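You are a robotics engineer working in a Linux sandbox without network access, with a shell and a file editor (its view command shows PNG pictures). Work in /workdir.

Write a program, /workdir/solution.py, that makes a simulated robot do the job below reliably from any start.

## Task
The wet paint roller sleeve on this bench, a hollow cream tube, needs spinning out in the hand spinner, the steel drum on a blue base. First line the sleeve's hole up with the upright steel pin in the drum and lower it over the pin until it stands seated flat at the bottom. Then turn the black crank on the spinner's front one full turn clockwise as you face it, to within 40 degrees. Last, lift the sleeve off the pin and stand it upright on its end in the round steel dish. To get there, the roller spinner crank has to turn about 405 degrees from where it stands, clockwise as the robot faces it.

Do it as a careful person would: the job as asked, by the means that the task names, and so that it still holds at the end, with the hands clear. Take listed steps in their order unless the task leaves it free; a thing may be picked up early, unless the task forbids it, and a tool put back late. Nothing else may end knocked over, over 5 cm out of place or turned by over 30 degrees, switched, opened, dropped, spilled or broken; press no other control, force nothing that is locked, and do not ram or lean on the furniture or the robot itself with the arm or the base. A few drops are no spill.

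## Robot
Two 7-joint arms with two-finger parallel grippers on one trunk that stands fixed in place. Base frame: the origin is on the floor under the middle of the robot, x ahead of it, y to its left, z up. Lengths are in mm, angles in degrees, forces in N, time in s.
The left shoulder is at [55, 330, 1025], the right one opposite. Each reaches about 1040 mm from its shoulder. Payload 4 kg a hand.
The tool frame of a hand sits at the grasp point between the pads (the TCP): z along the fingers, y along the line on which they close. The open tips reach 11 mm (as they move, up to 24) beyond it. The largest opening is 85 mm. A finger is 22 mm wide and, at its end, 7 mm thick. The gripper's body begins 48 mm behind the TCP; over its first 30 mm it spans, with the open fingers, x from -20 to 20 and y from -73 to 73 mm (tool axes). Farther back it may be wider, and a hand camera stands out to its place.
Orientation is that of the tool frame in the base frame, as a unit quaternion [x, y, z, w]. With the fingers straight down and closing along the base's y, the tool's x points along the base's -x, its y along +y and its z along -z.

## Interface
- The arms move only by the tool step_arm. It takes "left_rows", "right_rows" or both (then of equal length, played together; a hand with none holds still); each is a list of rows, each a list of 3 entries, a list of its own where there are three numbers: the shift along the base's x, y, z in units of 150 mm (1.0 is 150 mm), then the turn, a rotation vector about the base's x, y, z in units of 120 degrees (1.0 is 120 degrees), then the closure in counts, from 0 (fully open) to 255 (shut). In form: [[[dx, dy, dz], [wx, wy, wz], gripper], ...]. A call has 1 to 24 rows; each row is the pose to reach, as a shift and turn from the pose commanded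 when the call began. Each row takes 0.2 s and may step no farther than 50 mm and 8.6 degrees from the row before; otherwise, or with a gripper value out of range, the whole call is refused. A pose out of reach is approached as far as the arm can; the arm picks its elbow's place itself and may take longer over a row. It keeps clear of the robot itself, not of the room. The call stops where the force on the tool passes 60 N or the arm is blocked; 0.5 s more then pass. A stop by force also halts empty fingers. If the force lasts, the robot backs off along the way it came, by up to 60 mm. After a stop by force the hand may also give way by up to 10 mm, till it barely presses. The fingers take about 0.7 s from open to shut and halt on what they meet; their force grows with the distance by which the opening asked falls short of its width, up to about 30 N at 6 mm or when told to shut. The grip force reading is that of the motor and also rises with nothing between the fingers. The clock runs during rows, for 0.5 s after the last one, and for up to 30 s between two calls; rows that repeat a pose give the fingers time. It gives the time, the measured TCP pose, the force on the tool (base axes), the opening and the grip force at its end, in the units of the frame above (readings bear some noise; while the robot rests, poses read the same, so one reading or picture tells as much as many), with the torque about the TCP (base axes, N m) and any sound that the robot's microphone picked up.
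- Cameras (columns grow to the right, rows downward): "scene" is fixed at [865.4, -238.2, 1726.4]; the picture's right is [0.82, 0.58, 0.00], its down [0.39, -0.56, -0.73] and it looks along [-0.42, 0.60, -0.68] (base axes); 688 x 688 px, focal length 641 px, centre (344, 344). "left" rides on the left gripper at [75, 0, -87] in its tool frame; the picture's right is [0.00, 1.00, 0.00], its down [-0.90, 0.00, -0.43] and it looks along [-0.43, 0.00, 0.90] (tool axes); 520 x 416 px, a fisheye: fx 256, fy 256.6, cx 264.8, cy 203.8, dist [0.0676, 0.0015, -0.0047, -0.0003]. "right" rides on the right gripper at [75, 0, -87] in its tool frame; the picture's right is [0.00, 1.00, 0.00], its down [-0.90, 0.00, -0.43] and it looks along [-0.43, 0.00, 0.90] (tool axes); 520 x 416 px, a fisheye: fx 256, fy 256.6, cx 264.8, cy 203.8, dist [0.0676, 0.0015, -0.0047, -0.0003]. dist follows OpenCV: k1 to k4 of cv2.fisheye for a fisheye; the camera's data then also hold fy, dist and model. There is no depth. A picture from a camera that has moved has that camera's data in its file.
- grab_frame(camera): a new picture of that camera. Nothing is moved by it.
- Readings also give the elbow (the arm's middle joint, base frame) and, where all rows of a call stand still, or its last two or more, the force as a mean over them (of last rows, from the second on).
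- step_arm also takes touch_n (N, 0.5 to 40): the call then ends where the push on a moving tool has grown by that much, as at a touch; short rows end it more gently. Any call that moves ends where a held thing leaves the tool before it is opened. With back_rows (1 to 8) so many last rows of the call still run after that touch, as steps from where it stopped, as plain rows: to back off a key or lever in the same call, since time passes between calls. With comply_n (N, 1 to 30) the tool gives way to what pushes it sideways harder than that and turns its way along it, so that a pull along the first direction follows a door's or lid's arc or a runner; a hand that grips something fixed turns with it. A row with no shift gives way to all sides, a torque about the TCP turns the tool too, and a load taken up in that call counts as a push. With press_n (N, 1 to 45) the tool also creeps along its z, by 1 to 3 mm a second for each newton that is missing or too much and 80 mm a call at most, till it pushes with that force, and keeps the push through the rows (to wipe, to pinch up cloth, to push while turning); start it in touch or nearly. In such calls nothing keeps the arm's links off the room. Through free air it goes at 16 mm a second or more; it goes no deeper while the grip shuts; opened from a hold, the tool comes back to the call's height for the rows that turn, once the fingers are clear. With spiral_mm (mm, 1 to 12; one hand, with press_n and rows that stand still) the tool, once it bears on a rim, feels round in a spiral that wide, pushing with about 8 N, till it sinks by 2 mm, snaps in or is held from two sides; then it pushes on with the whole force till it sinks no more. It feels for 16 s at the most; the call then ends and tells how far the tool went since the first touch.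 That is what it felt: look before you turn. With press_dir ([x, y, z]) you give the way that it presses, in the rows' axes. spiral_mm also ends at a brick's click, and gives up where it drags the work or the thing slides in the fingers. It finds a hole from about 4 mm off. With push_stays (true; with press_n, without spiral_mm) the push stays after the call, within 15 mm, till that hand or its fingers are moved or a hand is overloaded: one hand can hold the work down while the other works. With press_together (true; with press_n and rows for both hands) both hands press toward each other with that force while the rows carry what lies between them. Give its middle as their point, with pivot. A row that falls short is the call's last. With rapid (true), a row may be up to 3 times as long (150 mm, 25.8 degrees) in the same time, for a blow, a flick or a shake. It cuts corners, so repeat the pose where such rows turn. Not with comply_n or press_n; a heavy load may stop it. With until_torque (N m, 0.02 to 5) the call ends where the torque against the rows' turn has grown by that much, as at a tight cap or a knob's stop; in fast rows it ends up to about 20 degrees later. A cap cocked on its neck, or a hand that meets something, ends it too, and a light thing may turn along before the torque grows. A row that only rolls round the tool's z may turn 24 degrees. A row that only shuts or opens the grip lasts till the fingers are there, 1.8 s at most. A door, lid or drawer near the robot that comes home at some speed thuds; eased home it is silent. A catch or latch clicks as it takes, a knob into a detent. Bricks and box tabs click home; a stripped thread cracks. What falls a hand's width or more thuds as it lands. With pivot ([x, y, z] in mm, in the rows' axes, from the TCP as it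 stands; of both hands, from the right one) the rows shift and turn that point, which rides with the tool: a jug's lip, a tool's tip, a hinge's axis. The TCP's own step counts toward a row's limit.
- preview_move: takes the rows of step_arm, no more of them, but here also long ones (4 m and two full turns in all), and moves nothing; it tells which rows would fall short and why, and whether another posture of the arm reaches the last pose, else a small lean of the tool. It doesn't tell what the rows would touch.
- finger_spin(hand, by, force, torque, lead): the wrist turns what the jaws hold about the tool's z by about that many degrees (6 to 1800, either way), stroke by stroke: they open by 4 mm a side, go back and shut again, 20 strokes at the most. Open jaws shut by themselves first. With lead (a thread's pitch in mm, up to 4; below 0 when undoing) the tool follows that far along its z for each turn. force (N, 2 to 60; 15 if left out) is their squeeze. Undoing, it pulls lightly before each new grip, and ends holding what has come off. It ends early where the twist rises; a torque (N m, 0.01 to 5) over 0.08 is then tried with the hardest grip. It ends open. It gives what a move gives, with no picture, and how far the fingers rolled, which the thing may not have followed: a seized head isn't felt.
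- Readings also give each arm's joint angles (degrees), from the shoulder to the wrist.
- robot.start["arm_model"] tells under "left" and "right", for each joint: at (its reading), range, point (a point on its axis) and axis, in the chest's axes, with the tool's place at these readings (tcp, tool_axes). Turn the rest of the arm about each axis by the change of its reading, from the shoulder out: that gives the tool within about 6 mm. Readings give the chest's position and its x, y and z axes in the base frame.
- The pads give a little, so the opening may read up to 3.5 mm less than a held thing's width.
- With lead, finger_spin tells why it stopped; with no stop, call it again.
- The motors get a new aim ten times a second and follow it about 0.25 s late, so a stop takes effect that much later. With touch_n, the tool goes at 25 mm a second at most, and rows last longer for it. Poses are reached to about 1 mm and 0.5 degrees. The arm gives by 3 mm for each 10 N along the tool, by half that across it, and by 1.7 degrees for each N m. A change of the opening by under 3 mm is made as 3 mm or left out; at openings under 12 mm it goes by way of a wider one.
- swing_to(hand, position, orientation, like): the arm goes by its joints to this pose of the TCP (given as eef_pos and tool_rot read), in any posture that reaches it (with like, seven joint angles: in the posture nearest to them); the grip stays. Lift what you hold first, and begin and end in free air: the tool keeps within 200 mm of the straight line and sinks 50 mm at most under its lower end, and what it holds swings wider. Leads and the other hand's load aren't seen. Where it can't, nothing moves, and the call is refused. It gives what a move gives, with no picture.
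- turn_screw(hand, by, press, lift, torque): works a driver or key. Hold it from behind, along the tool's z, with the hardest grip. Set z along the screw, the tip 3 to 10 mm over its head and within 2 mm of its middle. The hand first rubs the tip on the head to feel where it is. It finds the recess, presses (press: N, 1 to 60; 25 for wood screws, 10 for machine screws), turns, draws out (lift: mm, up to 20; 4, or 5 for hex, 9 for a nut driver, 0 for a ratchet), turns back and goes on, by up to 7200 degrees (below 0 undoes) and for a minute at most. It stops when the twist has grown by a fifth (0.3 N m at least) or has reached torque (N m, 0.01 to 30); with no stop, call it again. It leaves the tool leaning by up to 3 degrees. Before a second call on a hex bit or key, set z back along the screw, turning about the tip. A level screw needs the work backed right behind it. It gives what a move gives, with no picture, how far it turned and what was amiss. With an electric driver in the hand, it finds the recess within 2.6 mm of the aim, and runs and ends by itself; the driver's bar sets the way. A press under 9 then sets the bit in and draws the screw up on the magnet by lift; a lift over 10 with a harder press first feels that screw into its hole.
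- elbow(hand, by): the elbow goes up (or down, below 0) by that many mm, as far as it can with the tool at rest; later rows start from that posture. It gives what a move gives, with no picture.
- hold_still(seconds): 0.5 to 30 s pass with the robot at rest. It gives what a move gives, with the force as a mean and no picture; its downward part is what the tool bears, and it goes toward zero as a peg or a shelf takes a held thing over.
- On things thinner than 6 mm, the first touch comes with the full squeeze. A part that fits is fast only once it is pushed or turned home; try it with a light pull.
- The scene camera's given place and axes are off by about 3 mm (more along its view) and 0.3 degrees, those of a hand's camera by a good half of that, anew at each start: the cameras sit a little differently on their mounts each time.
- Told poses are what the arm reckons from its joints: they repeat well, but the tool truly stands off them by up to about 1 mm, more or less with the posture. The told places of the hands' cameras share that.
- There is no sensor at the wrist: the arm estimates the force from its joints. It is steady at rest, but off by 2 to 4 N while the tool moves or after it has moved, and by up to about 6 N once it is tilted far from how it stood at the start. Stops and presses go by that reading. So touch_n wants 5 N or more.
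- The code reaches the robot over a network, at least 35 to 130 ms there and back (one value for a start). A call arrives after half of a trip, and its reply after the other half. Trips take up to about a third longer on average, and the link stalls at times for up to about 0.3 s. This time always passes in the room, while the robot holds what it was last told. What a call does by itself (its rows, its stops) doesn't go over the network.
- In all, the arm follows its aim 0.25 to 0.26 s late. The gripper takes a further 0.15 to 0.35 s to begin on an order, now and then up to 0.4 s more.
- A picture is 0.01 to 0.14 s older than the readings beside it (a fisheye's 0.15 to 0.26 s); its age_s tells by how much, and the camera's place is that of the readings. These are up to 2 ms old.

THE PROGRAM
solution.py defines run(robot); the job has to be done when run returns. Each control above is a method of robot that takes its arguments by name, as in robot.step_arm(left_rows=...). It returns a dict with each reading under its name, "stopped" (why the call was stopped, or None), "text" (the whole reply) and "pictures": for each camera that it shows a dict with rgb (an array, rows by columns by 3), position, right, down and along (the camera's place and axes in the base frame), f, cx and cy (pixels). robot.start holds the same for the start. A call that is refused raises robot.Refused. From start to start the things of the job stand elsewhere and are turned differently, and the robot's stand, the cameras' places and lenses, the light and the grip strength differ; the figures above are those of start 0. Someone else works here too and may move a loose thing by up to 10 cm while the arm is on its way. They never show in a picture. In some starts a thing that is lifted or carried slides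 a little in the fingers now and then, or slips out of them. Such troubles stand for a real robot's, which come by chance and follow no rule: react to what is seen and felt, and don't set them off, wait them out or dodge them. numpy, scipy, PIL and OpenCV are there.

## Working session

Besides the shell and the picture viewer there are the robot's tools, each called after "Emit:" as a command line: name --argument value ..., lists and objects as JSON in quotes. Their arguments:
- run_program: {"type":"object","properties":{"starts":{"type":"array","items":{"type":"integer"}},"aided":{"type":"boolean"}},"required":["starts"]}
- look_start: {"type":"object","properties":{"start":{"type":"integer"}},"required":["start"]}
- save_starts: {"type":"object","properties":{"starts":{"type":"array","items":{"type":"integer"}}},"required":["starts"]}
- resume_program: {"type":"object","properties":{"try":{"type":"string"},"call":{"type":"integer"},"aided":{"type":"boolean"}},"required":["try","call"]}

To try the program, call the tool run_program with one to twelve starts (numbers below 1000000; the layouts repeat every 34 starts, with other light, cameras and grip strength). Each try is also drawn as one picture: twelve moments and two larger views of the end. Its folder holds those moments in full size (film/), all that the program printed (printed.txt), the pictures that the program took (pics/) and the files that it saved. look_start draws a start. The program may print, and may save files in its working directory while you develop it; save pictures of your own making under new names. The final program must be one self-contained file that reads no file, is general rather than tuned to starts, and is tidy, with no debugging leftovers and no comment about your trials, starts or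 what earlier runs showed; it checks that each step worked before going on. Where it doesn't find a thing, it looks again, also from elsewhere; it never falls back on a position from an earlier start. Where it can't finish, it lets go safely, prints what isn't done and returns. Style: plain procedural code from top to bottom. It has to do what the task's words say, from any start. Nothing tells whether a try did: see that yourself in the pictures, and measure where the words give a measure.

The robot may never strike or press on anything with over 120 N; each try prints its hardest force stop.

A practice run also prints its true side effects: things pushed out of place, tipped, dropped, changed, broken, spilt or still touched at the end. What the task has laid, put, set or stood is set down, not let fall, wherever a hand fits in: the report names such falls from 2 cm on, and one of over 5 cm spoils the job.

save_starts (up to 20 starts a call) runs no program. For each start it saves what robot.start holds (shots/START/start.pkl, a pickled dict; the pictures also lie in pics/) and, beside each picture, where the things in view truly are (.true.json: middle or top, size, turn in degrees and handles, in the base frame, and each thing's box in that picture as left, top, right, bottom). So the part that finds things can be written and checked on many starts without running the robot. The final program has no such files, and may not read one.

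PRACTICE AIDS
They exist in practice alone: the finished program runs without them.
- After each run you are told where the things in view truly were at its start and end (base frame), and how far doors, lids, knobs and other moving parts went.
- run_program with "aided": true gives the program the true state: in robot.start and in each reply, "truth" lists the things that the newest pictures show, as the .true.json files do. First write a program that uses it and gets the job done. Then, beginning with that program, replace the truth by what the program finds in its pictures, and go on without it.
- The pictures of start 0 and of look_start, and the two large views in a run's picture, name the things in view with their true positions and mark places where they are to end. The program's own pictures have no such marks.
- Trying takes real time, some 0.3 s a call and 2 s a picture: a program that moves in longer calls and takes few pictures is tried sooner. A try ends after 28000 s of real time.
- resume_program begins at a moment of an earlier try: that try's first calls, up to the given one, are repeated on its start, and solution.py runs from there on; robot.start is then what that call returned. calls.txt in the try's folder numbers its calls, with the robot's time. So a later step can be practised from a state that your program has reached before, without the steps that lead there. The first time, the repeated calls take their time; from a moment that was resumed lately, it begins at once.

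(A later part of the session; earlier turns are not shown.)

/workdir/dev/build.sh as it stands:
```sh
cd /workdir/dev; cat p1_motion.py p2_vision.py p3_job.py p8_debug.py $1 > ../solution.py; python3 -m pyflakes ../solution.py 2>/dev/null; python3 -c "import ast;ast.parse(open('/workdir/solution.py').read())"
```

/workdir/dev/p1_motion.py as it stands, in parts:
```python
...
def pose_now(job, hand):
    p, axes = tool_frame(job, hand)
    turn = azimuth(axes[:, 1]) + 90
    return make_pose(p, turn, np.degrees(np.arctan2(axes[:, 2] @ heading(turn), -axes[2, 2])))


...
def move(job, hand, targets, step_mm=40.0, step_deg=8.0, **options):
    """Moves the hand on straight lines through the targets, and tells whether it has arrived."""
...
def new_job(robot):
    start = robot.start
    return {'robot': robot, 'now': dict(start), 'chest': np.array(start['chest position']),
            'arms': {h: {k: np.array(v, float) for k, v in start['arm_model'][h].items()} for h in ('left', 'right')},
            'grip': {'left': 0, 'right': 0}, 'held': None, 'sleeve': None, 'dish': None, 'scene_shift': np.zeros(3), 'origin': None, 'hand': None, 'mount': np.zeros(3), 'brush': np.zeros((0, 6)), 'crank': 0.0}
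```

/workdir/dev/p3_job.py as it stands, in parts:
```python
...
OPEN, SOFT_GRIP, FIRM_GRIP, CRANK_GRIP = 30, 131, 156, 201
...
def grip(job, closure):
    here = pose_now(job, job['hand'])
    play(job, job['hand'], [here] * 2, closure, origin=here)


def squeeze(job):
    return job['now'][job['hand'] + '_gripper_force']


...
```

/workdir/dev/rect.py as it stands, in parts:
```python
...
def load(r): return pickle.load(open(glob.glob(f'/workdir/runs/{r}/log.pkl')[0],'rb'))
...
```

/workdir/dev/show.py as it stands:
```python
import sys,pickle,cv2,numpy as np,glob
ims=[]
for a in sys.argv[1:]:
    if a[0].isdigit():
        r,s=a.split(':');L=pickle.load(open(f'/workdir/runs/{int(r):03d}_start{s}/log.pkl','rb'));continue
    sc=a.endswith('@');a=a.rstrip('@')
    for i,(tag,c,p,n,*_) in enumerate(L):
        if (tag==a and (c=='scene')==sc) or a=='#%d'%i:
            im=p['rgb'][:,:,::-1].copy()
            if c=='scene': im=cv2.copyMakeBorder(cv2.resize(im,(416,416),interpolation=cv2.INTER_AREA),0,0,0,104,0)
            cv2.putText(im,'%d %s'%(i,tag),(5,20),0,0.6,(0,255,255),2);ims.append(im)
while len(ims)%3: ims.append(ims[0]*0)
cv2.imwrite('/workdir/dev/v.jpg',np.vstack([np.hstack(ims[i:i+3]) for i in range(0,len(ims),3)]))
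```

```bash
cd /workdir/dev; for s in 26 28; do echo == $s; grep -v -E " (dish|brush|pin|crank|cranking|spinner|survey) " ../runs/020_start$s/out.txt | cut -c1-130; done
```

```text
== 26
5 swing ((3.7 78 67 1) -50.0 41.0)
20 sleeve [106.6 261.3 972.0] 0.00 (0.08 0.65 0.61) | true [108.6 264.9 970.0] 0
20 swing ((1.8 40 40 1) 75.0 41.0)
28 top [108.4 264.5 1059.4] 0.66 | true [0.1 -0.4 -0.6]
33 top [108.3 264.7 1060.2] 0.61 | true [-0.0 -0.3 0.2]
42 held [1.0 -0.4 -0.4] 0.69 [0.0 -0.6 -1.8 0.8] 0.73 w 43.6 9.6
42 carry ((6.6 28 79) 15.0 41.6)
48 held [-0.0 0.1 -0.2] 0.64 [-0.6 0.1 4.2 0.8] 0.75 w 43.6 9.2
48 lineup 0.41 [0.5 0.0] [-0.1 0.1] [0.3 -0.2]
54 stop row 13 (left hand): the force on the tool changed w 44.8 14.0
54 lowered 1027.8 F [-2.2 1.4 -2.2] | true [0.5 0.1 1118.0] 0
55 stop row 2 (left hand): the force on the tool changed  w 45.6 16.3
55 lowered 1024.6 F [-3.3 1.4 -4.4] | true [-0.2 -0.6 1115.0] 0
56 stop row 2 (left hand): the force on the tool changed  w 45.6 16.0
56 lowered 1023.0 F [-3.0 1.4 -3.9] | true [0.5 0.1 1114.0] 1
57 stop row 2 (left hand): the force on the tool changed  w 45.2 16.0
57 lowered 1022.7 F [-3.4 2.2 0.1] | true [0.5 0.1 1113.0] 1
60 held [0.3 0.4 -0.8] 0.64 [-1.7 -0.5 0.4 0.8] 0.75 w 43.6 8.9
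60 lineup 0.52 [-0.1 0.0] [-0.2 -2.2] [0.6 2.0]
63 held [0.4 0.2 0.1] 0.64 [0.0 0.1 3.6 0.8] 0.75 w 43.6 9.6
63 lineup 0.51 [0.1 0.2] [-0.5 -0.5] [0.2 0.8]
68 stop row 13 (left hand): the force on the tool changed w 44.4 11.6
68 lowered 1031.9 F [-2.2 0.2 -7.4] | true [-0.2 -0.6 1123.0] 0
69 stop row 2 (left hand): the force on the tool changed  w 44.8 12.5
69 lowered 1030.8 F [-2.3 -0.1 -3.8] | true [0.5 0.1 1122.0] 1
70 stop row 2 (left hand): the force on the tool changed  w 44.8 13.6
70 lowered 1028.2 F [-2.6 0.3 -7.9] | true [-0.2 0.8 1119.0] 0
72 stop row 2 (left hand): the force on the tool changed  w 44.8 13.2
72 lowered 1027.8 F [-3.1 -0.1 -1.3] | true [0.5 0.1 1118.0] 1
75 held [0.4 -0.3 -0.4] 0.64 [-2.0 -0.6 4.8 0.8] 0.76 w 43.6 9.4
75 lineup 0.45 [0.3 0.2] [-1.2 -1.1] [1.0 1.1]
77 held [-0.4 0.1 -0.5] 0.65 [-0.1 0.2 3.0 0.8] 0.75 w 43.6 9.5
77 lineup 0.54 [0.0 0.2] [0.9 -0.1] [-1.0 0.1]
82 stop row 13 (left hand): the force on the tool changed w 44.0 11.5
82 lowered 1032.9 F [-2.2 -1.0 -2.6] | true [1.2 0.8 1124.0] 0
83 stop row 2 (left hand): the force on the tool changed  w 44.8 12.6
83 lowered 1029.1 F [-3.0 -0.1 -3.3] | true [0.5 0.1 1120.0] 0
84 stop row 2 (left hand): the force on the tool changed  w 44.4 12.7
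84 lowered 1026.5 F [-3.9 -1.8 -8.2] | true [0.5 0.1 1118.0] 1
86 stop row 2 (left hand): the force on the tool changed  w 44.8 13.1
86 lowered 1023.9 F [-4.3 -0.8 -1.1] | true [-0.2 0.8 1115.0] 0
89 held [0.0 0.1 0.5] 0.66 [-1.4 -0.6 4.2 0.8] 0.75 w 43.6 9.2
89 lineup 0.40 [0.0 0.0] [0.2 -0.6] [-1.0 1.5]
94 stop row 13 (left hand): the force on the tool changed w 43.6 9.2
94 lowered 1036.5 F [-3.6 1.1 0.1] | true [-0.2 0.8 1127.0] 1
96 stop row 2 (left hand): the force on the tool changed  w 44.8 12.5
96 lowered 1025.9 F [-2.4 0.6 -7.2] | true [-0.2 0.8 1117.0] 0
97 stop row 2 (left hand): the force on the tool changed  w 44.8 12.7
97 lowered 1024.7 F [-2.6 -0.7 -4.1] | true [-0.2 0.8 1115.0] 1
98 stop row 2 (left hand): the force on the tool changed  w 44.8 12.8
98 lowered 1023.1 F [-2.2 0.7 -4.0] | true [-0.2 0.8 1114.0] 1
101 held [0.4 0.1 -0.3] 0.67 [-0.5 0.4 3.2 0.8] 0.75 w 43.6 9.2
101 lineup 0.46 [-0.0 0.0] [-0.5 -1.4] [-0.4 2.1]
103 held [0.2 -0.0 -0.1] 0.67 [0.0 -0.1 0.0 0.8] 0.75 w 43.6 9.5
103 lineup 0.45 [0.0 0.4] [0.4 -0.3] [-0.8 0.8]
109 stop row 13 (left hand): the force on the tool changed w 43.6 9.5
109 lowered 1036.9 F [-3.1 -0.2 0.8] | true [-0.2 0.8 1127.0] 1
110 stop row 2 (left hand): the force on the tool changed  w 44.4 12.1
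110 lowered 1027.7 F [-3.2 1.3 -4.2] | true [0.5 0.1 1118.0] 0
111 stop row 2 (left hand): the force on the tool changed  w 44.4 12.4
111 lowered 1026.0 F [-0.9 0.3 -5.0] | true [-0.2 0.8 1117.0] 1
112 stop row 2 (left hand): the force on the tool changed  w 44.8 13.5
112 lowered 1023.2 F [-2.3 -0.5 -6.1] | true [-0.2 0.8 1114.0] 1
116 held [0.4 0.1 -0.4] 0.67 [-1.7 -0.1 0.0 0.8] 0.75 w 43.6 9.2
116 lineup 0.45 [0.2 0.1] [-0.8 -1.3] [-0.2 1.6]
118 held [-0.2 -0.2 0.2] 0.66 [-0.1 -0.5 1.2 0.8] 0.75 w 43.6 9.4
118 lineup 0.49 [0.1 0.2] [0.6 -0.2] [-1.3 1.3]
123 stop row 12 (left hand): the force on the tool changed w 43.6 9.3
123 lowered 1037.4 F [-1.3 -1.0 0.4] | true [-0.2 0.8 1128.0] 1
124 stop row 2 (left hand): the force on the tool changed  w 43.6 9.2
124 lowered 1037.9 F [-1.6 -0.3 1.0] | true [0.5 1.5 1129.0] 1
126 stop row 2 (left hand): the force on the tool changed  w 44.8 12.7
126 lowered 1023.7 F [-2.6 -0.7 -1.6] | true [-0.2 0.8 1114.0] 1
127 stop row 2 (left hand): the force on the tool changed  w 44.8 13.6
127 lowered 1021.8 F [-1.4 -0.1 -5.5] | true [-0.2 0.8 1113.0] 1
130 held [0.6 0.2 0.0] 0.67 [-0.3 -0.1 3.6 0.8] 0.75 w 43.6 8.4
130 carry ((1.1 25 7) 30.0 44.8)
136 held [0.2 -0.2 -0.3] 0.72 [0.3 0.0 2.4 0.8] 0.77 w 43.6 9.4
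140 stop row 4 (left hand): the force on the tool changed  w 43.6 8.5
140 lowered 879.3 F [-1.9 0.9 0.8] | true [90.3 226.7 970.0] 0
144 sleeve [89.5 225.5 969.4] 0.00 (0.05 0.71 0.69) | true [89.6 225.9 970.0] 0
144 swing ((1.6 43 43 1) 30.0 41.0)
149 top [90.2 226.0 1059.8] 0.66 | true [0.4 0.4 -0.2]
154 top [90.3 226.0 1060.5] 0.60 | true [0.4 0.5 0.5]
162 held [0.7 -0.1 -1.9] 0.67 [0.1 -0.1 -0.6 0.8] 0.77 w 43.6 9.4
162 carry ((0.90 28 6) -15.0 41.3)
168 held [-0.4 0.1 0.1] 0.62 [0.1 -0.2 2.4 0.8] 0.75 w 43.6 9.2
168 lineup 0.48 [0.0 0.1] [-0.2 -0.4] [0.1 -0.1]
174 stop row 12 (left hand): the force on the tool changed w 44.0 9.8
174 lowered 1043.9 F [-2.8 -0.2 -0.7] | true [0.5 0.1 1135.0] 0
175 stop row 3 (left hand): the force on the tool changed  w 44.8 13.9
175 lowered 1030.6 F [-5.8 -0.3 -2.3] | true [-0.9 0.1 1122.0] 0
176 stop row 2 (left hand): the force on the tool changed  w 45.6 15.0
176 lowered 1025.6 F [-2.8 0.1 -0.2] | true [-0.9 0.1 1117.0] 1
178 stop row 2 (left hand): the force on the tool changed  w 45.6 15.9
178 lowered 1022.8 F [-2.8 0.0 -3.3] | true [-0.9 0.1 1114.0] 1
181 held [-0.1 0.1 -2.1] 0.63 [-2.6 -1.0 -1.2 0.8] 0.75 w 43.6 8.7
181 lineup 0.50 [-0.3 0.0] [-1.7 -3.2] [2.3 2.8]
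183 held [0.4 0.1 0.3] 0.64 [0.6 0.2 3.0 0.8] 0.75 w 43.6 8.5
183 lineup 0.48 [0.3 0.0] [-0.3 1.1] [-0.4 -0.9]
188 stop row 12 (left hand): the force on the tool changed w 44.0 10.1
188 lowered 1042.2 F [-3.3 -1.3 1.0] | true [1.2 0.8 1133.0] 0
190 stop row 4 (left hand): the force on the tool changed  w 45.6 16.1
190 lowered 1018.3 F [-3.1 -0.4 0.5] | true [-0.9 0.1 1109.0] 1
191 stop row 2 (left hand): the force on the tool changed  w 45.6 16.7
191 lowered 1017.9 F [-3.7 -0.6 1.2] | true [-0.2 0.8 1109.0] 1
192 stop row 2 (left hand): the force on the tool changed  w 45.6 16.8
192 lowered 1017.0 F [-4.1 -0.2 -0.4] | true [-0.2 0.8 1108.0] 1
196 top [-2.0 0.3 1183.7] 0.67 | true [0.1 -0.6 1.7]
196 swing ((11.1 11 45 2) 0.00 41.0)
234 swing ((2.2 32 38 1) 15.0 41.0)
240 top [1.8 -1.6 1182.9] 0.67 | true [0.1 -0.2 0.9]
245 top [1.7 -1.5 1182.8] 0.63 | true [-0.0 -0.3 0.8]
254 held [1.1 0.0 -4.4] 0.61 [-0.7 2.6 -3.8 0.8] 0.75 w 44.0 8.9
256 held [-0.0 0.1 -0.1] 0.63 [0.0 0.0 1.2 0.8] 0.75 w 43.6 9.2
259 carry ((0.90 28 0) 15.0 41.6)
264 held [0.8 -0.2 -1.0] 0.64 [0.1 -0.3 5.0 0.7] 0.76 w 38.4 24.4
270 stop row 9 (left hand): the force on the tool changed  w 38.8 24.1
270 lowered 892.8 F [-1.4 0.8 1.9] | true [-150.1 211.8 984.0] 1
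271 held [-0.2 0.1 0.3] 0.65 [0.2 -0.1 -3.0 0.7] 0.73 w 38.4 23.8
275 top [-150.3 212.9 1074.8] 0.67 | true [0.0 0.7 0.8]
Done.
== 28
3 swing ((3.0 99 98 1) -20.0 41.0)
17 sleeve [-25.4 252.4 969.3] 0.00 (0.06 0.74 0.70) | true [-26.4 253.7 970.0] 0
17 swing ((1.2 40 40 1) 60.0 41.0)
25 top [-25.0 253.0 1059.9] 0.61 | true [1.4 -0.7 -0.1]
31 top [-24.9 253.0 1060.4] 0.61 | true [1.5 -0.7 0.4]
40 held [1.7 -0.4 -2.1] 0.65 [1.2 -0.3 5.6 0.8] 0.78 w 43.9 8.9
40 carry ((3.0 28 4) 30.0 41.1)
46 held [0.1 -0.2 0.8] 0.63 [-0.5 0.0 5.4 0.8] 0.74 w 43.9 9.1
46 lineup 0.39 [-0.1 0.1] [-0.6 -0.9] [1.4 -1.4]
52 stop row 14 (right hand): the force on the tool change w 45.1 14.7
52 lowered 1021.8 F [-0.5 0.6 -3.1] | true [-1.0 -0.2 1113.0] 0
53 stop row 2 (right hand): the force on the tool changed w 46.0 16.0
53 lowered 1021.2 F [-0.5 0.2 -1.9] | true [-1.0 0.8 1112.0] 0
55 stop row 2 (right hand): the force on the tool changed w 46.0 17.1
55 lowered 1020.3 F [0.0 0.7 -1.8] | true [-1.0 0.8 1111.0] 0
56 stop row 2 (right hand): the force on the tool changed w 46.0 17.1
56 lowered 1019.8 F [0.1 0.7 -1.1] | true [-1.0 0.8 1111.0] 0
59 held [0.2 -0.0 -1.7] 0.63 [-0.6 -0.9 2.4 0.8] 0.74 w 43.9 8.8
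59 lineup 0.47 [-0.1 0.1] [-1.6 -1.4] [2.2 0.1]
61 held [0.0 0.2 -0.2] 0.62 [-0.5 0.1 1.8 0.8] 0.75 w 43.9 8.7
61 lineup 0.55 [0.0 -0.1] [0.1 1.0] [0.5 -1.5]
67 stop row 13 (right hand): the force on the tool change w 43.9 8.9
67 lowered 1035.3 F [1.1 0.3 -2.6] | true [-1.0 0.8 1127.0] 0
68 stop row 2 (right hand): the force on the tool changed w 44.4 11.4
68 lowered 1029.4 F [1.4 0.0 -3.2] | true [-1.0 0.8 1121.0] 0
70 stop row 2 (right hand): the force on the tool changed w 44.9 12.9
70 lowered 1022.9 F [0.5 0.6 -3.9] | true [-1.0 0.8 1115.0] 0
71 stop row 2 (right hand): the force on the tool changed w 45.6 13.7
71 lowered 1017.1 F [-0.5 1.2 -5.6] | true [-1.0 0.8 1109.0] 0
74 held [0.1 -0.0 -0.9] 0.63 [-1.7 0.1 2.4 0.8] 0.74 w 43.6 9.7
74 lineup 0.41 [0.2 -0.0] [-1.8 -1.8] [2.0 1.0]
76 held [0.4 -0.2 -0.2] 0.62 [0.5 -0.1 4.2 0.8] 0.74 w 43.6 9.7
76 lineup 0.45 [0.2 0.4] [0.6 -1.0] [0.4 -0.8]
82 stop row 12 (right hand): the force on the tool change w 43.6 10.0
82 lowered 1037.7 F [0.0 1.0 0.0] | true [-1.0 0.8 1129.0] 0
84 stop row 3 (right hand): the force on the tool changed w 44.9 12.3
84 lowered 1027.9 F [0.5 0.8 -6.3] | true [-1.0 0.8 1119.0] 1
85 stop row 3 (right hand): the force on the tool changed w 45.1 12.7
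85 lowered 1020.4 F [1.5 1.0 -4.8] | true [-1.0 0.8 1112.0] 1
86 stop row 2 (right hand): the force on the tool changed w 44.9 13.5
86 lowered 1018.4 F [0.4 1.2 -7.7] | true [-1.0 0.8 1110.0] 1
89 held [0.3 0.8 -0.2] 0.63 [-1.2 -0.4 6.2 0.8] 0.75 w 43.6 9.4
89 lineup 0.44 [0.1 0.4] [-1.3 -0.3] [1.8 -0.0]
95 stop row 12 (right hand): the force on the tool change w 43.6 10.1
95 lowered 1038.0 F [1.7 1.0 -1.3] | true [-1.0 0.8 1130.0] 0
96 stop row 2 (right hand): the force on the tool changed w 43.6 9.7
96 lowered 1037.9 F [1.5 0.9 -0.9] | true [-1.0 0.8 1129.0] 1
98 stop row 2 (right hand): the force on the tool changed w 43.6 10.2
98 lowered 1036.6 F [2.3 1.3 -1.3] | true [-1.0 1.8 1128.0] 1
99 stop row 3 (right hand): the force on the tool changed w 44.9 12.9
99 lowered 1022.2 F [1.0 -0.3 -5.5] | true [-1.0 0.8 1114.0] 0
102 held [0.1 -0.3 0.2] 0.63 [-0.1 -0.7 5.0 0.8] 0.75 w 43.6 9.2
102 lineup 0.38 [0.0 -0.1] [-0.2 0.1] [0.7 0.3]
108 stop row 13 (right hand): the force on the tool change w 43.9 10.0
108 lowered 1036.9 F [0.0 1.0 -2.6] | true [-1.0 0.8 1128.0] 0
110 stop row 3 (right hand): the force on the tool changed w 45.1 13.6
110 lowered 1018.6 F [0.4 -0.5 -5.2] | true [-1.0 0.8 1110.0] 1
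112 stop row 3 (right hand): the force on the tool changed w 45.1 14.3
112 lowered 1017.4 F [0.6 -0.5 -4.2] | true [-1.0 0.8 1109.0] 1
113 stop row 2 (right hand): the force on the tool changed w 45.1 14.4
113 lowered 1013.4 F [2.1 -0.3 -10.4] | true [-1.0 0.8 1105.0] 1
118 top [-0.8 -0.3 1181.9] 0.64 | true [1.2 -1.1 -0.1]
118 swing ((11.2 9 45 1) 0.00 30.0)
155 swing ((1.6 31 45 1) 30.0 41.0)
162 top [0.7 -0.2 1182.6] 0.59 | true [0.7 -1.0 0.6]
168 top [1.1 -0.2 1182.0] 0.55 | true [1.1 -1.0 -0.0]
178 held [0.0 0.2 -6.9] 0.61 [-0.6 -0.3 -2.6 0.8] 0.75 w 43.6 9.8
181 held [0.1 -0.1 -0.1] 0.63 [0.1 -0.1 3.6 0.8] 0.74 w 43.6 9.6
184 carry ((0.80 28 5) 75.0 41.4)
190 held [0.4 0.0 -3.0] 0.58 [0.0 -0.1 0.6 0.7] 0.76 w 39.1 22.0
196 stop row 9 (right hand): the force on the tool changed w 39.1 22.2
196 lowered 889.3 F [0.7 0.4 0.4] | true [-178.3 239.8 984.0] 0
197 held [-0.1 -0.1 2.6] 0.61 [-0.9 -0.1 1.8 0.7] 0.72 w 39.1 21.8
202 top [-176.2 239.2 1074.0] 0.64 | true [1.1 -0.6 -0.0]
Done.
```

```bash
cd /workdir/dev; grep -v -E " (dish|brush|pin|crank|cranking|spinner|survey|lineup) |force on the tool ch" ../runs/020_start32/out.txt | cut -c1-130 | head -64; sed -n 28,36p ../runs/020_start33/calls.txt | cut -c1-250; ls ../runs/020_start33 ../runs/020_start33/film; python3 show.py 20:33 still_held search '#16'>/dev/null
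```

```text
6 swing ((2.9 99 79 1) -35.0 41.0)
19 sleeve [234.6 148.8 969.0] 0.00 (0.07 0.78 0.75) | true [233.5 147.9 970.0] 0
19 swing ((1.7 45 45 1) -15.0 41.0)
29 top [234.5 147.3 1060.8] 0.65 | true [0.2 -1.1 0.8]
34 top [233.9 147.6 1060.6] 0.59 | true [0.0 -0.5 0.6]
44 held [0.9 0.5 -1.2] 0.67 [0.5 -0.1 0.6 0.8] 0.77 w 43.5 8.4
44 carry ((1.1 28 7) -75.0 41.2)
46 stop row 7 (right hand): the held thing left the tool; w 40.6 0.10
50 LOST | true [138.5 224.0 907.0] 90
53 sleeve [139.9 224.9 905.2] 89.5 (0.05 0.20 0.19 0.61 0.61 0.17 0.61 0.23 0.24) | true [138.5 224.0 907.0] 90
53 swing ((5.9 10 46 1) -45.5 -15.5)
72 refit 0.70 [-0.6 -0.3 1.9 -0.2 -0.2 0.7] 70.0
82 carry ((8.5 16 234) 0.00 74.8)
90 flanks [2.6 -0.3 0.4] 0.43
94 lowered 880.3 F [2.1 0.3 1.3] | true [159.7 225.4 970.0] 180
98 sleeve [160.1 225.8 969.8] 0.00 (0.05 0.63 0.59) | true [159.0 226.2 970.0] 180
98 swing ((5.3 45 33 2) 30.0 41.0)
110 top [159.6 225.8 1059.7] 0.66 | true [0.2 -0.7 -0.3]
116 top [159.4 225.4 1060.5] 0.59 | true [-0.3 -0.8 0.5]
126 held [1.7 -0.5 -1.1] 0.69 [1.4 0.0 -0.6 0.8] 0.75 w 43.2 9.9
126 carry ((1.3 28 1) 45.0 41.2)
132 held [-0.1 -0.3 0.3] 0.56 [-0.4 -0.1 1.8 0.7] 0.73 w 43.2 10.3
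134 held [0.2 -0.0 -0.1] 0.57 [0.2 -0.1 2.4 0.7] 0.74 w 43.2 10.2
140 lowered 1041.1 F [1.2 0.0 -2.4] | true [-1.4 -0.7 1131.0] 180
141 lowered 1041.0 F [0.3 -0.4 -1.5] | true [-1.4 -0.7 1131.0] 180
142 lowered 1022.7 F [1.2 -0.8 -8.4] | true [-0.7 0.0 1113.0] 179
144 lowered 1020.2 F [0.3 0.4 -8.5] | true [-0.7 0.0 1111.0] 179
147 held [0.0 0.1 -1.5] 0.58 [-1.5 0.0 0.0 0.8] 0.73 w 43.2 10.1
152 lowered 1042.2 F [-0.8 1.2 0.1] | true [-0.7 0.0 1134.0] 179
154 lowered 1025.0 F [-1.2 1.0 -7.2] | true [-0.7 0.0 1117.0] 179
155 lowered 1023.4 F [0.4 0.0 -9.4] | true [-0.7 0.0 1115.0] 179
156 lowered 1022.3 F [-0.1 1.0 -5.0] | true [-0.7 0.0 1114.0] 179
159 held [0.5 0.0 0.1] 0.57 [-1.4 0.0 1.2 0.8] 0.74 w 43.2 10.3
162 held [-0.1 0.0 0.3] 0.56 [0.0 0.0 1.2 0.8] 0.73 w 43.2 10.1
167 lowered 1042.7 F [0.2 -0.3 0.7] | true [-0.7 0.0 1134.0] 179
168 lowered 1042.5 F [1.9 0.9 -0.5] | true [-0.7 0.0 1133.0] 179
169 lowered 1042.2 F [0.4 -0.2 -0.2] | true [-0.7 0.0 1133.0] 179
170 lowered 1028.8 F [1.6 -0.5 -4.4] | true [-0.7 0.0 1119.0] 179
173 held [0.4 0.2 -0.7] 0.57 [-0.9 0.0 2.4 0.8] 0.74 w 43.2 9.7
179 lowered 1042.2 F [1.7 0.2 0.0] | true [-0.7 0.0 1134.0] 179
180 lowered 1041.7 F [0.0 0.4 -0.5] | true [-0.7 0.0 1133.0] 179
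181 lowered 1033.1 F [-0.9 -0.1 -1.1] | true [-1.4 -0.7 1124.0] 179
183 lowered 1024.1 F [1.8 -0.6 -1.2] | true [-0.7 0.0 1116.0] 180
186 held [0.2 -0.1 0.1] 0.58 [-0.4 0.1 1.8 0.8] 0.74 w 43.5 8.9
192 lowered 1035.3 F [1.3 0.6 -1.1] | true [-0.7 0.0 1127.0] 180
193 lowered 1021.2 F [1.3 0.3 -5.5] | true [-0.7 0.0 1113.0] 179
194 lowered 1019.7 F [1.0 0.7 -4.2] | true [-0.7 0.0 1111.0] 179
196 lowered 1019.3 F [0.0 -0.5 -3.3] | true [-0.7 0.0 1111.0] 179
199 held [-0.2 -0.1 -0.7] 0.58 [-0.5 -0.9 1.8 0.8] 0.74 w 43.5 9.6
201 held [0.2 0.6 0.3] 0.59 [0.3 0.7 3.0 0.8] 0.74 w 43.2 8.9
203 held [-0.1 -0.5 0.5] 0.56 [-0.3 -0.3 4.4 0.7] 0.72 w 43.5 9.8
205 held [0.1 0.3 -1.0] 0.59 [0.1 0.1 0.0 0.8] 0.74 w 43.5 9.3
211 lowered 1036.8 F [0.6 -0.5 1.8] | true [-0.7 0.0 1128.0] 179
212 lowered 1024.5 F [0.3 0.4 -3.1] | true [-1.4 0.7 1115.0] 179
213 lowered 1022.7 F [-0.3 0.6 -5.1] | true [-1.4 0.7 1114.0] 179
215 lowered 1020.1 F [-0.6 0.4 -5.5] | true [-0.7 0.0 1111.0] 179
218 held [-0.3 -0.4 -0.1] 0.54 [-0.2 -0.9 2.4 0.8] 0.74 w 43.2 8.7
218 carry ((1.1 26 0) 45.0 42.9)
224 held [0.1 0.3 -1.0] 0.70 [-0.4 0.6 -2.4 0.8] 0.75 w 43.2 8.3
227 lowered 879.2 F [2.9 0.4 1.7] | true [159.0 226.2 970.0] 180
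231 sleeve [160.2 225.9 969.8] 0.00 (0.07 0.73 0.69) | true [159.7 225.4 970.0] 180
231 swing ((1.1 43 45 1) 45.0 41.0)
235 top [160.3 225.5 1059.8] 0.66 | true [0.5 -0.4 -0.2]
240 top [159.7 225.6 1060.7] 0.61 | true [0.1 0.1 0.7]
28 51.1 s step_arm
29 52.2 s hold_still
30 52.3 s grab_frame
31 53.8 s step_arm
32 54.9 s hold_still
33 55.0 s grab_frame
34 56.5 s step_arm
35 57.6 s hold_still
36 57.7 s grab_frame
../runs/020_start33:
calls.txt
film
film.png
log.pkl
out.txt
pics
printed.txt
solution.py

../runs/020_start33/film:
00_0s.png
01_17s.png
02_39s.png
03_58s.png
04_75s.png
05_89s.png
06_118s.png
07_135s.png
08_168s.png
09_196s.png
10_207s.png
11_219s.png
```

View /workdir/runs/020_start33/film.png

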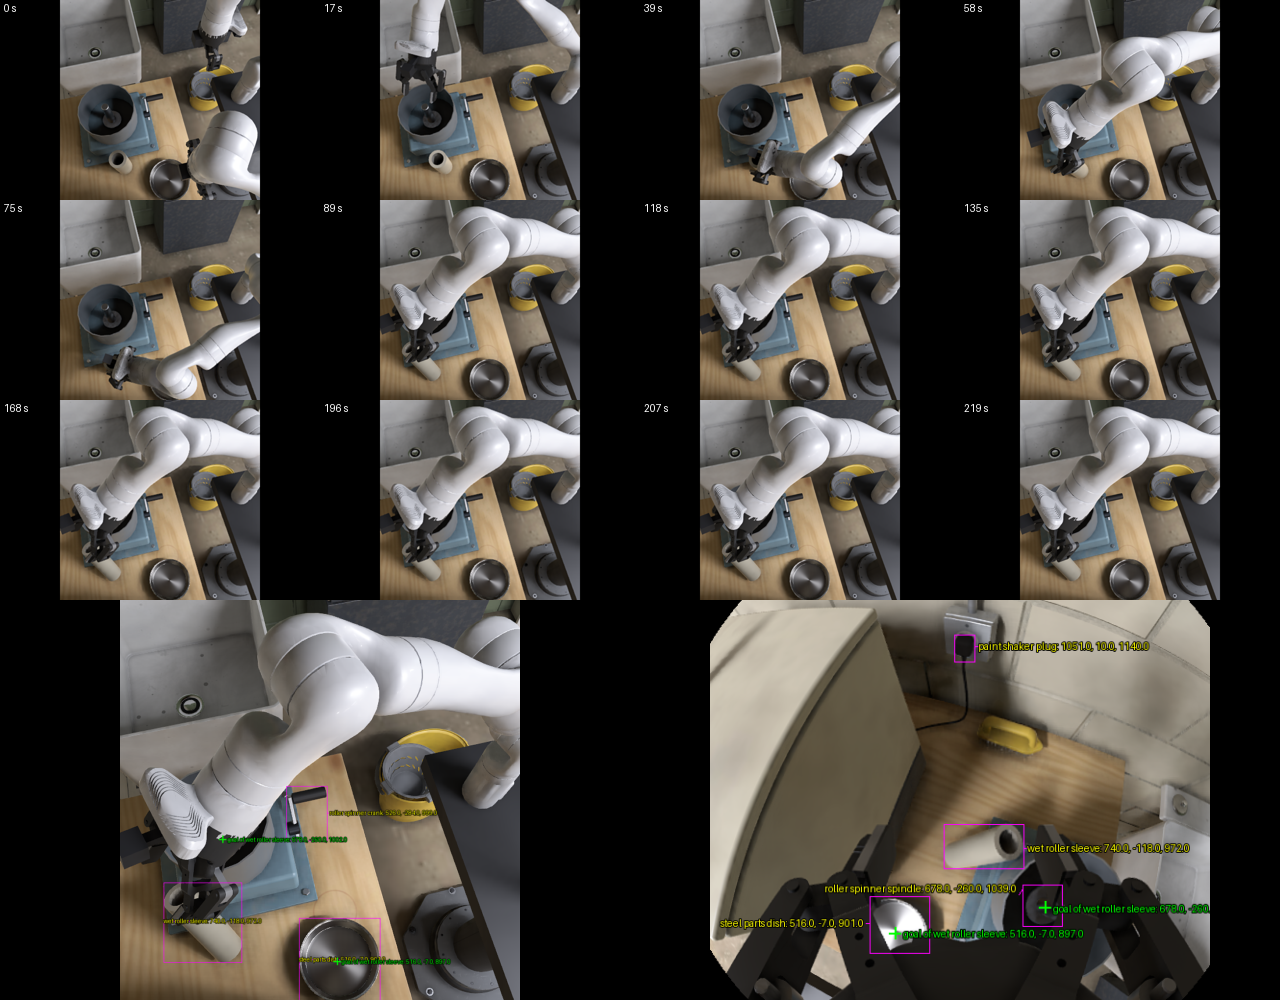

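```bash
cd /workdir/dev; cat p9_exp.py; sed -n 18,29p ../runs/020_start33/calls.txt; python3 - <<'EOF'
import pickle
L=pickle.load(open('/workdir/runs/020_start33/log.pkl','rb'))
for i,e in enumerate(L[:14]): print(i,e[0],e[1],e[3]['t'],e[3]['right_eef_pos'],e[3]['right_gripper_width'],e[3]['right_gripper_force'],[ (t['centre'],t['tilt']) for t in e[3].get('truth',[]) if 'sleeve' in t['name']])
EOF
grep -h -B3 -A1 "left the tool" ../runs/0{0[3-9],1[0-2]}*/out.txt | grep -E "carry|left the|LOST" | cut -c1-140
```

```text
def run(robot):
    global dbg
    dbg = lambda *a: None
    job = new_job(robot)
    hand = job['hand'] = min(HANDS, key=lambda h: robot.start[h + '_eef_pos'][2])
    p0 = pose_now(job, hand)
    def S(): return {t['name']: t for t in job['now'].get('truth', [])}['wet roller sleeve']
    pin = np.array([663, 295.])
    side = heading(p0[3] + 90)[:2]
    for closure in (132, 139, 146, 153):
        out = []
        for off in (0, 1.5, -1.5, 2.5, -2.5, 3.5, -3.5):
            move(job, hand, [make_pose([*S()['centre'][:2], 1157], *p0[3:])])
            grip(job, closure)
            st = move(job, hand, [raised(pose_now(job, hand), 1175)], 10, touch_n=7)
            rise(job, 1298)
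            here = pose_now(job, hand); here[:2] += pin - S()['centre'][:2]
            q = here + np.r_[off * side, 0, 0, 0]
            move(job, hand, [q]); w = job['now'][hand + '_gripper_width']
            move(job, hand, [raised(q, 1150)], 10, touch_n=7)
            z = S()['centre'][2] - 90
            out.append('%+.1f:w%.1f %s%d' % (off, w, 'BIND ' if st else '', z))
            if z > 1010:
                move(job, hand, [q, here]); move(job, hand, [raised(here, 1155)], 10, touch_n=20)
                if S()['centre'][2] - 90 > 1100: print(closure, *out, 'stuck'); return
            grip(job, OPEN)
        print(closure, *out, sep=' | ')
18 39.6 s hold_still
19 39.7 s grab_frame
20 40.9 s step_arm
21 42.5 s step_arm
22 43.6 s hold_still
23 44.7 s hold_still
24 45.8 s hold_still
25 47.2 s step_arm
26 48.3 s hold_still
27 48.4 s grab_frame
28 51.1 s step_arm
29 52.2 s hold_still
0 survey right 14.1 [675.1, -260.4, 1224.8] 75.3 0.0 [([674.0, -98.0, 970.0], 0)]
1 survey right 18.4 [675.2, -261.2, 1225.0] 75.3 0.1 [([674.0, -98.0, 970.0], 0)]
2 survey scene 19.7 [675.2, -261.2, 1225.1] 75.3 0.0 [([674.0, -98.0, 970.0], 0)]
3 see_top right 34.3 [675.1, -96.2, 1119.2] 75.3 0.0 [([674.0, -98.0, 970.0], 0)]
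4 see_top right 39.6 [675.5, -96.6, 1035.1] 75.3 0.1 [([674.0, -98.0, 970.0], 0)]
5 still_held right 48.3 [673.9, -95.4, 1112.9] 43.7 8.2 [([674.0, -99.0, 1046.0], 1)]
6 still_held right 52.2 [701.3, -78.7, 1295.9] 41.2 0.0 [([692.0, -86.0, 970.0], 0)]
7 still_held right 54.9 [701.3, -78.8, 1296.0] 38.1 0.0 [([692.0, -86.0, 970.0], 0)]
8 search right 57.6 [701.3, -78.7, 1296.0] 75.3 0.0 [([692.0, -86.0, 970.0], 0)]
9 search scene 57.6 [701.3, -78.7, 1296.0] 75.3 0.0 [([692.0, -86.0, 970.0], 0)]
10 see_top right 64.5 [693.6, -85.0, 1117.6] 75.3 0.2 [([692.0, -86.0, 970.0], 0)]
11 see_top right 69.8 [693.5, -85.0, 1034.7] 75.3 0.1 [([692.0, -86.0, 970.0], 0)]
12 still_held right 78.7 [692.2, -83.8, 1111.9] 43.1 9.5 [([693.0, -86.0, 1045.0], 1)]
13 still_held right 82.9 [709.4, -100.0, 1321.7] 40.3 0.1 [([740.0, -118.0, 972.0], 30)]
(118,) 47.7/4.3 46.4/3.9 lift stopped in row 2 (left hand): the held thing left the tool; the commanded pose is now the measured one 47.2/3.
overpin dz -4 tilt 1 t 24.0 stopped in row 19 (right hand): the held thing left the tool [   0.5    1.6 1305.7] F [0.9, -3.1, 0.0] w 46.4 3.
overdish dz -7 tilt 3 t 69.3 stopped in row 10 (right hand): the held thing left the tool [-149.1  250.4 1305.7] F [1.3, -0.8, 0.4] w 45.6 4
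lift dz -79 tilt 0 t 31.1 stopped in row 5 (left hand): the held thing left the tool;  [ 193.3   13.2 1117.3] F [-1.4, 1.0, -0.1] w 45.2 0.0
overpin dz -192 tilt 0 t 23.0 stopped in row 5 (right hand): the held thing left the tool; [ 271.1   90.8 1230.1] F [-1.5, 1.4, -3.0] w 45.2
90 stop row 15 (left hand): the held thing left the tool; w 21.3 7.2
71 stop row 4 (right hand): the held thing left the tool; w 21.3 8.7
35 stop row 4 (right hand): the held thing left the tool; w 43.2 0.20
52 stop row 4 (right hand): the held thing left the tool; w 43.2 0.10
42 carry ((1.2 28 66) -30.0)
45 stop row 7 (left hand): the held thing left the tool;  w 43.7 0.00
40 carry ((2.2 23 6) -60.0)
44 stop row 14 (right hand): the held thing left the tool w 43.2 0.00
```

```bash
cd /workdir/dev; cat > p9_exp.py <<'EOF'

def run(robot):
    global dbg
    dbg = lambda *a: None
    job = new_job(robot)
    hand = job['hand'] = 'right'
    job['grip'][hand] = SOFT_GRIP
    p0 = pose_now(job, hand)
    def S(): return {t['name']: t for t in job['now'].get('truth', [])}['wet roller sleeve']
    def st(tag): print(tag, 't', job['now']['t'], 'z %.0f' % pose_now(job, hand)[2], 'depth %.0f' % (S()['centre'][2] + 90 - pose_now(job, hand)[2]), 'tilt', S()['tilt'], job['now'][hand + '_gripper_width'], squeeze(job), (job['now']['stopped'] or '')[:60])
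    up = p0 + [30, 18, 200, 0, 0]
    for closure, step in PLAN:
        if closure != job['grip'][hand]: grip(job, closure); st('grip %d' % closure)
        move(job, hand, [up], step, 6); st('up')
        if squeeze(job) < 1: return
        move(job, hand, [p0], step, 6); st('down')
        if squeeze(job) < 1: return
PLAN = [(156, 30)] * 3 + [(131, 30)] * 3
EOF
sh build.sh p9_exp.py
```

```text
(no output)
```

Emit:
resume_program --try "020_start33" --call 27 --aided true

```text
start 33: the program ran to its end; ended at 53 s after 2 calls; force stops 0; side effects: none; picture: runs/021_start33/film.png
truly, at the start (base frame, mm): wet roller sleeve middle [674.0, -98.0, 970.0], turned -134.0 degrees; roller spinner spindle floor top [678.0, -260.0, 1002.0], turned -90.0 degrees; roller spinner crank middle [526.0, -284.0, 999.0], turned to -45.0 degrees (shut 0.0, open 360.0); steel parts dish middle [516.0, -7.0, 901.0], turned 169.0 degrees; paint shaker timer dial middle [553.0, 125.0, 1160.0], turned to 0.0 degrees (shut 0.0, open 240.0); paint shaker stop button middle [563.0, 100.0, 1070.0], slid to -0.0 (shut 0.0, open 4.0); paint shaker start button middle [563.0, 150.0, 1070.0], slid to -0.0 (shut 0.0, open 4.0); barn red paint can middle [468.0, 220.0, 941.0], turned -90.0 degrees; paint shaker door middle [561.0, 332.0, 1131.0], turned to 0.0 degrees (shut 0.0, open 110.0); roller spinner spindle middle [678.0, -260.0, 1039.0], turned to -180.0 degrees (shut 0.0, open 360.0); paint shaker clamp plate middle [738.0, 335.0, 1177.0], slid to 0.0 (shut 0.0, open 50.0); sky blue paint can middle [468.0, 350.0, 941.0], turned -90.0 degrees; paint shaker cradle middle [738.0, 335.0, 1084.0], slid to -0.0 (shut -12.0, open 12.0)
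truly, at the end (base frame, mm): wet roller sleeve middle [811.0, -102.0, 917.0], turned 18.0 degrees; roller spinner spindle floor top [678.0, -260.0, 1002.0], turned -90.0 degrees; roller spinner crank middle [526.0, -284.0, 999.0], turned to -45.0 degrees (shut 0.0, open 360.0); steel parts dish middle [516.0, -7.0, 901.0], turned 169.0 degrees; roller spinner spindle middle [678.0, -260.0, 1039.0], turned to -180.0 degrees (shut 0.0, open 360.0); paint shaker stop button middle [563.0, 100.0, 1070.0], slid to -0.0 (shut 0.0, open 4.0); paint shaker door middle [561.0, 332.0, 1131.0], turned to 0.0 degrees (shut 0.0, open 110.0); barn red paint can middle [468.0, 220.0, 941.0], turned -90.0 degrees; sky blue paint can middle [468.0, 350.0, 941.0], turned -90.0 degrees; paint shaker plug middle [1051.0, 10.0, 1140.0], turned -90.0 degrees; paint shaker clamp plate middle [738.0, 335.0, 1177.0], slid to 0.0 (shut 0.0, open 50.0)
truly, parts that move: roller spinner crank turns from 0 (shut) to 360 (open) degrees: -45 at the start, -45 to -45 on the way, -45 at the end; paint shaker timer dial turns from 0 (shut) to 240 (open) degrees: 0 at the start, 0 to 0 on the way, 0 at the end; paint shaker stop button slides from 0 (shut) to 4 (open) mm: -0 at the start, -0 to -0 on the way, -0 at the end; paint shaker start button slides from 0 (shut) to 4 (open) mm: -0 at the start, -0 to -0 on the way, -0 at the end; paint shaker door turns from 0 (shut) to 110 (open) degrees: 0 at the start, 0 to 0 on the way, 0 at the end; roller spinner spindle turns from 0 (shut) to 360 (open) degrees: -180 at the start, -180 to -180 on the way, -180 at the end; paint shaker clamp plate slides from 0 (shut) to 50 (open) mm: 0 at the start, 0 to 0 on the way, 0 at the end; paint shaker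 cradle slides from -12 (shut) to 12 (open) mm: -0 at the start, -0 to -0 on the way, -0 at the end
grip 156 t 50.2 z 1113 depth 23 tilt 1 38.1 21.2 
up t 52.5 z 1248 depth -238 tilt 92 32.9 0.1 stopped in row 6 (right hand): the held thing left the tool;
```

```bash
cd /workdir/dev; sed -i 's/^PLAN = .*/PLAN = [(131, 8)] + [(131, 30)] * 3/' p9_exp.py; sh build.sh p9_exp.py
```

```text
(no output)
```

Emit:
resume_program --try "020_start33" --call 27 --aided true

```text
start 33: the program ran to its end; ended at 53 s after 2 calls; force stops 0; side effects: none; picture: runs/022_start33/film.png
truly, at the start (base frame, mm): wet roller sleeve middle [674.0, -98.0, 970.0], turned -134.0 degrees; roller spinner spindle floor top [678.0, -260.0, 1002.0], turned -90.0 degrees; roller spinner crank middle [526.0, -284.0, 999.0], turned to -45.0 degrees (shut 0.0, open 360.0); steel parts dish middle [516.0, -7.0, 901.0], turned 169.0 degrees; paint shaker timer dial middle [553.0, 125.0, 1160.0], turned to 0.0 degrees (shut 0.0, open 240.0); paint shaker stop button middle [563.0, 100.0, 1070.0], slid to -0.0 (shut 0.0, open 4.0); paint shaker start button middle [563.0, 150.0, 1070.0], slid to -0.0 (shut 0.0, open 4.0); barn red paint can middle [468.0, 220.0, 941.0], turned -90.0 degrees; paint shaker door middle [561.0, 332.0, 1131.0], turned to 0.0 degrees (shut 0.0, open 110.0); roller spinner spindle middle [678.0, -260.0, 1039.0], turned to -180.0 degrees (shut 0.0, open 360.0); paint shaker clamp plate middle [738.0, 335.0, 1177.0], slid to 0.0 (shut 0.0, open 50.0); sky blue paint can middle [468.0, 350.0, 941.0], turned -90.0 degrees; paint shaker cradle middle [738.0, 335.0, 1084.0], slid to -0.0 (shut -12.0, open 12.0)
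truly, at the end (base frame, mm): wet roller sleeve middle [690.0, -89.0, 970.0], turned -142.0 degrees; roller spinner spindle floor top [678.0, -260.0, 1002.0], turned -90.0 degrees; roller spinner crank middle [526.0, -284.0, 999.0], turned to -45.0 degrees (shut 0.0, open 360.0); steel parts dish middle [516.0, -7.0, 901.0], turned 169.0 degrees; roller spinner spindle middle [678.0, -260.0, 1039.0], turned to -180.0 degrees (shut 0.0, open 360.0); paint shaker stop button middle [563.0, 100.0, 1070.0], slid to -0.0 (shut 0.0, open 4.0); paint shaker door middle [561.0, 332.0, 1131.0], turned to 0.0 degrees (shut 0.0, open 110.0); paint shaker start button middle [563.0, 150.0, 1070.0], slid to -0.0 (shut 0.0, open 4.0); barn red paint can middle [468.0, 220.0, 941.0], turned -90.0 degrees; sky blue paint can middle [468.0, 350.0, 941.0], turned -90.0 degrees; paint shaker plug middle [1051.0, 10.0, 1140.0], turned -90.0 degrees; paint shaker cradle middle [738.0, 335.0, 1084.0], slid to -0.0 (shut -12.0, open 12.0)
truly, parts that move: roller spinner crank turns from 0 (shut) to 360 (open) degrees: -45 at the start, -45 to -45 on the way, -45 at the end; paint shaker timer dial turns from 0 (shut) to 240 (open) degrees: 0 at the start, 0 to 0 on the way, 0 at the end; paint shaker stop button slides from 0 (shut) to 4 (open) mm: -0 at the start, -0 to -0 on the way, -0 at the end; paint shaker start button slides from 0 (shut) to 4 (open) mm: -0 at the start, -0 to -0 on the way, -0 at the end; paint shaker door turns from 0 (shut) to 110 (open) degrees: 0 at the start, 0 to 0 on the way, 0 at the end; roller spinner spindle turns from 0 (shut) to 360 (open) degrees: -180 at the start, -180 to -180 on the way, -180 at the end; paint shaker clamp plate slides from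 0 (shut) to 50 (open) mm: 0 at the start, 0 to 0 on the way, 0 at the end; paint shaker cradle slides from -12 (shut) to 12 (open) mm: -0 at the start, -0 to -0 on the way, -0 at the end
up t 53.0 z 1239 depth -179 tilt 0 41.2 0.0 stopped in row 4 (right hand): the held thing left the tool;
```

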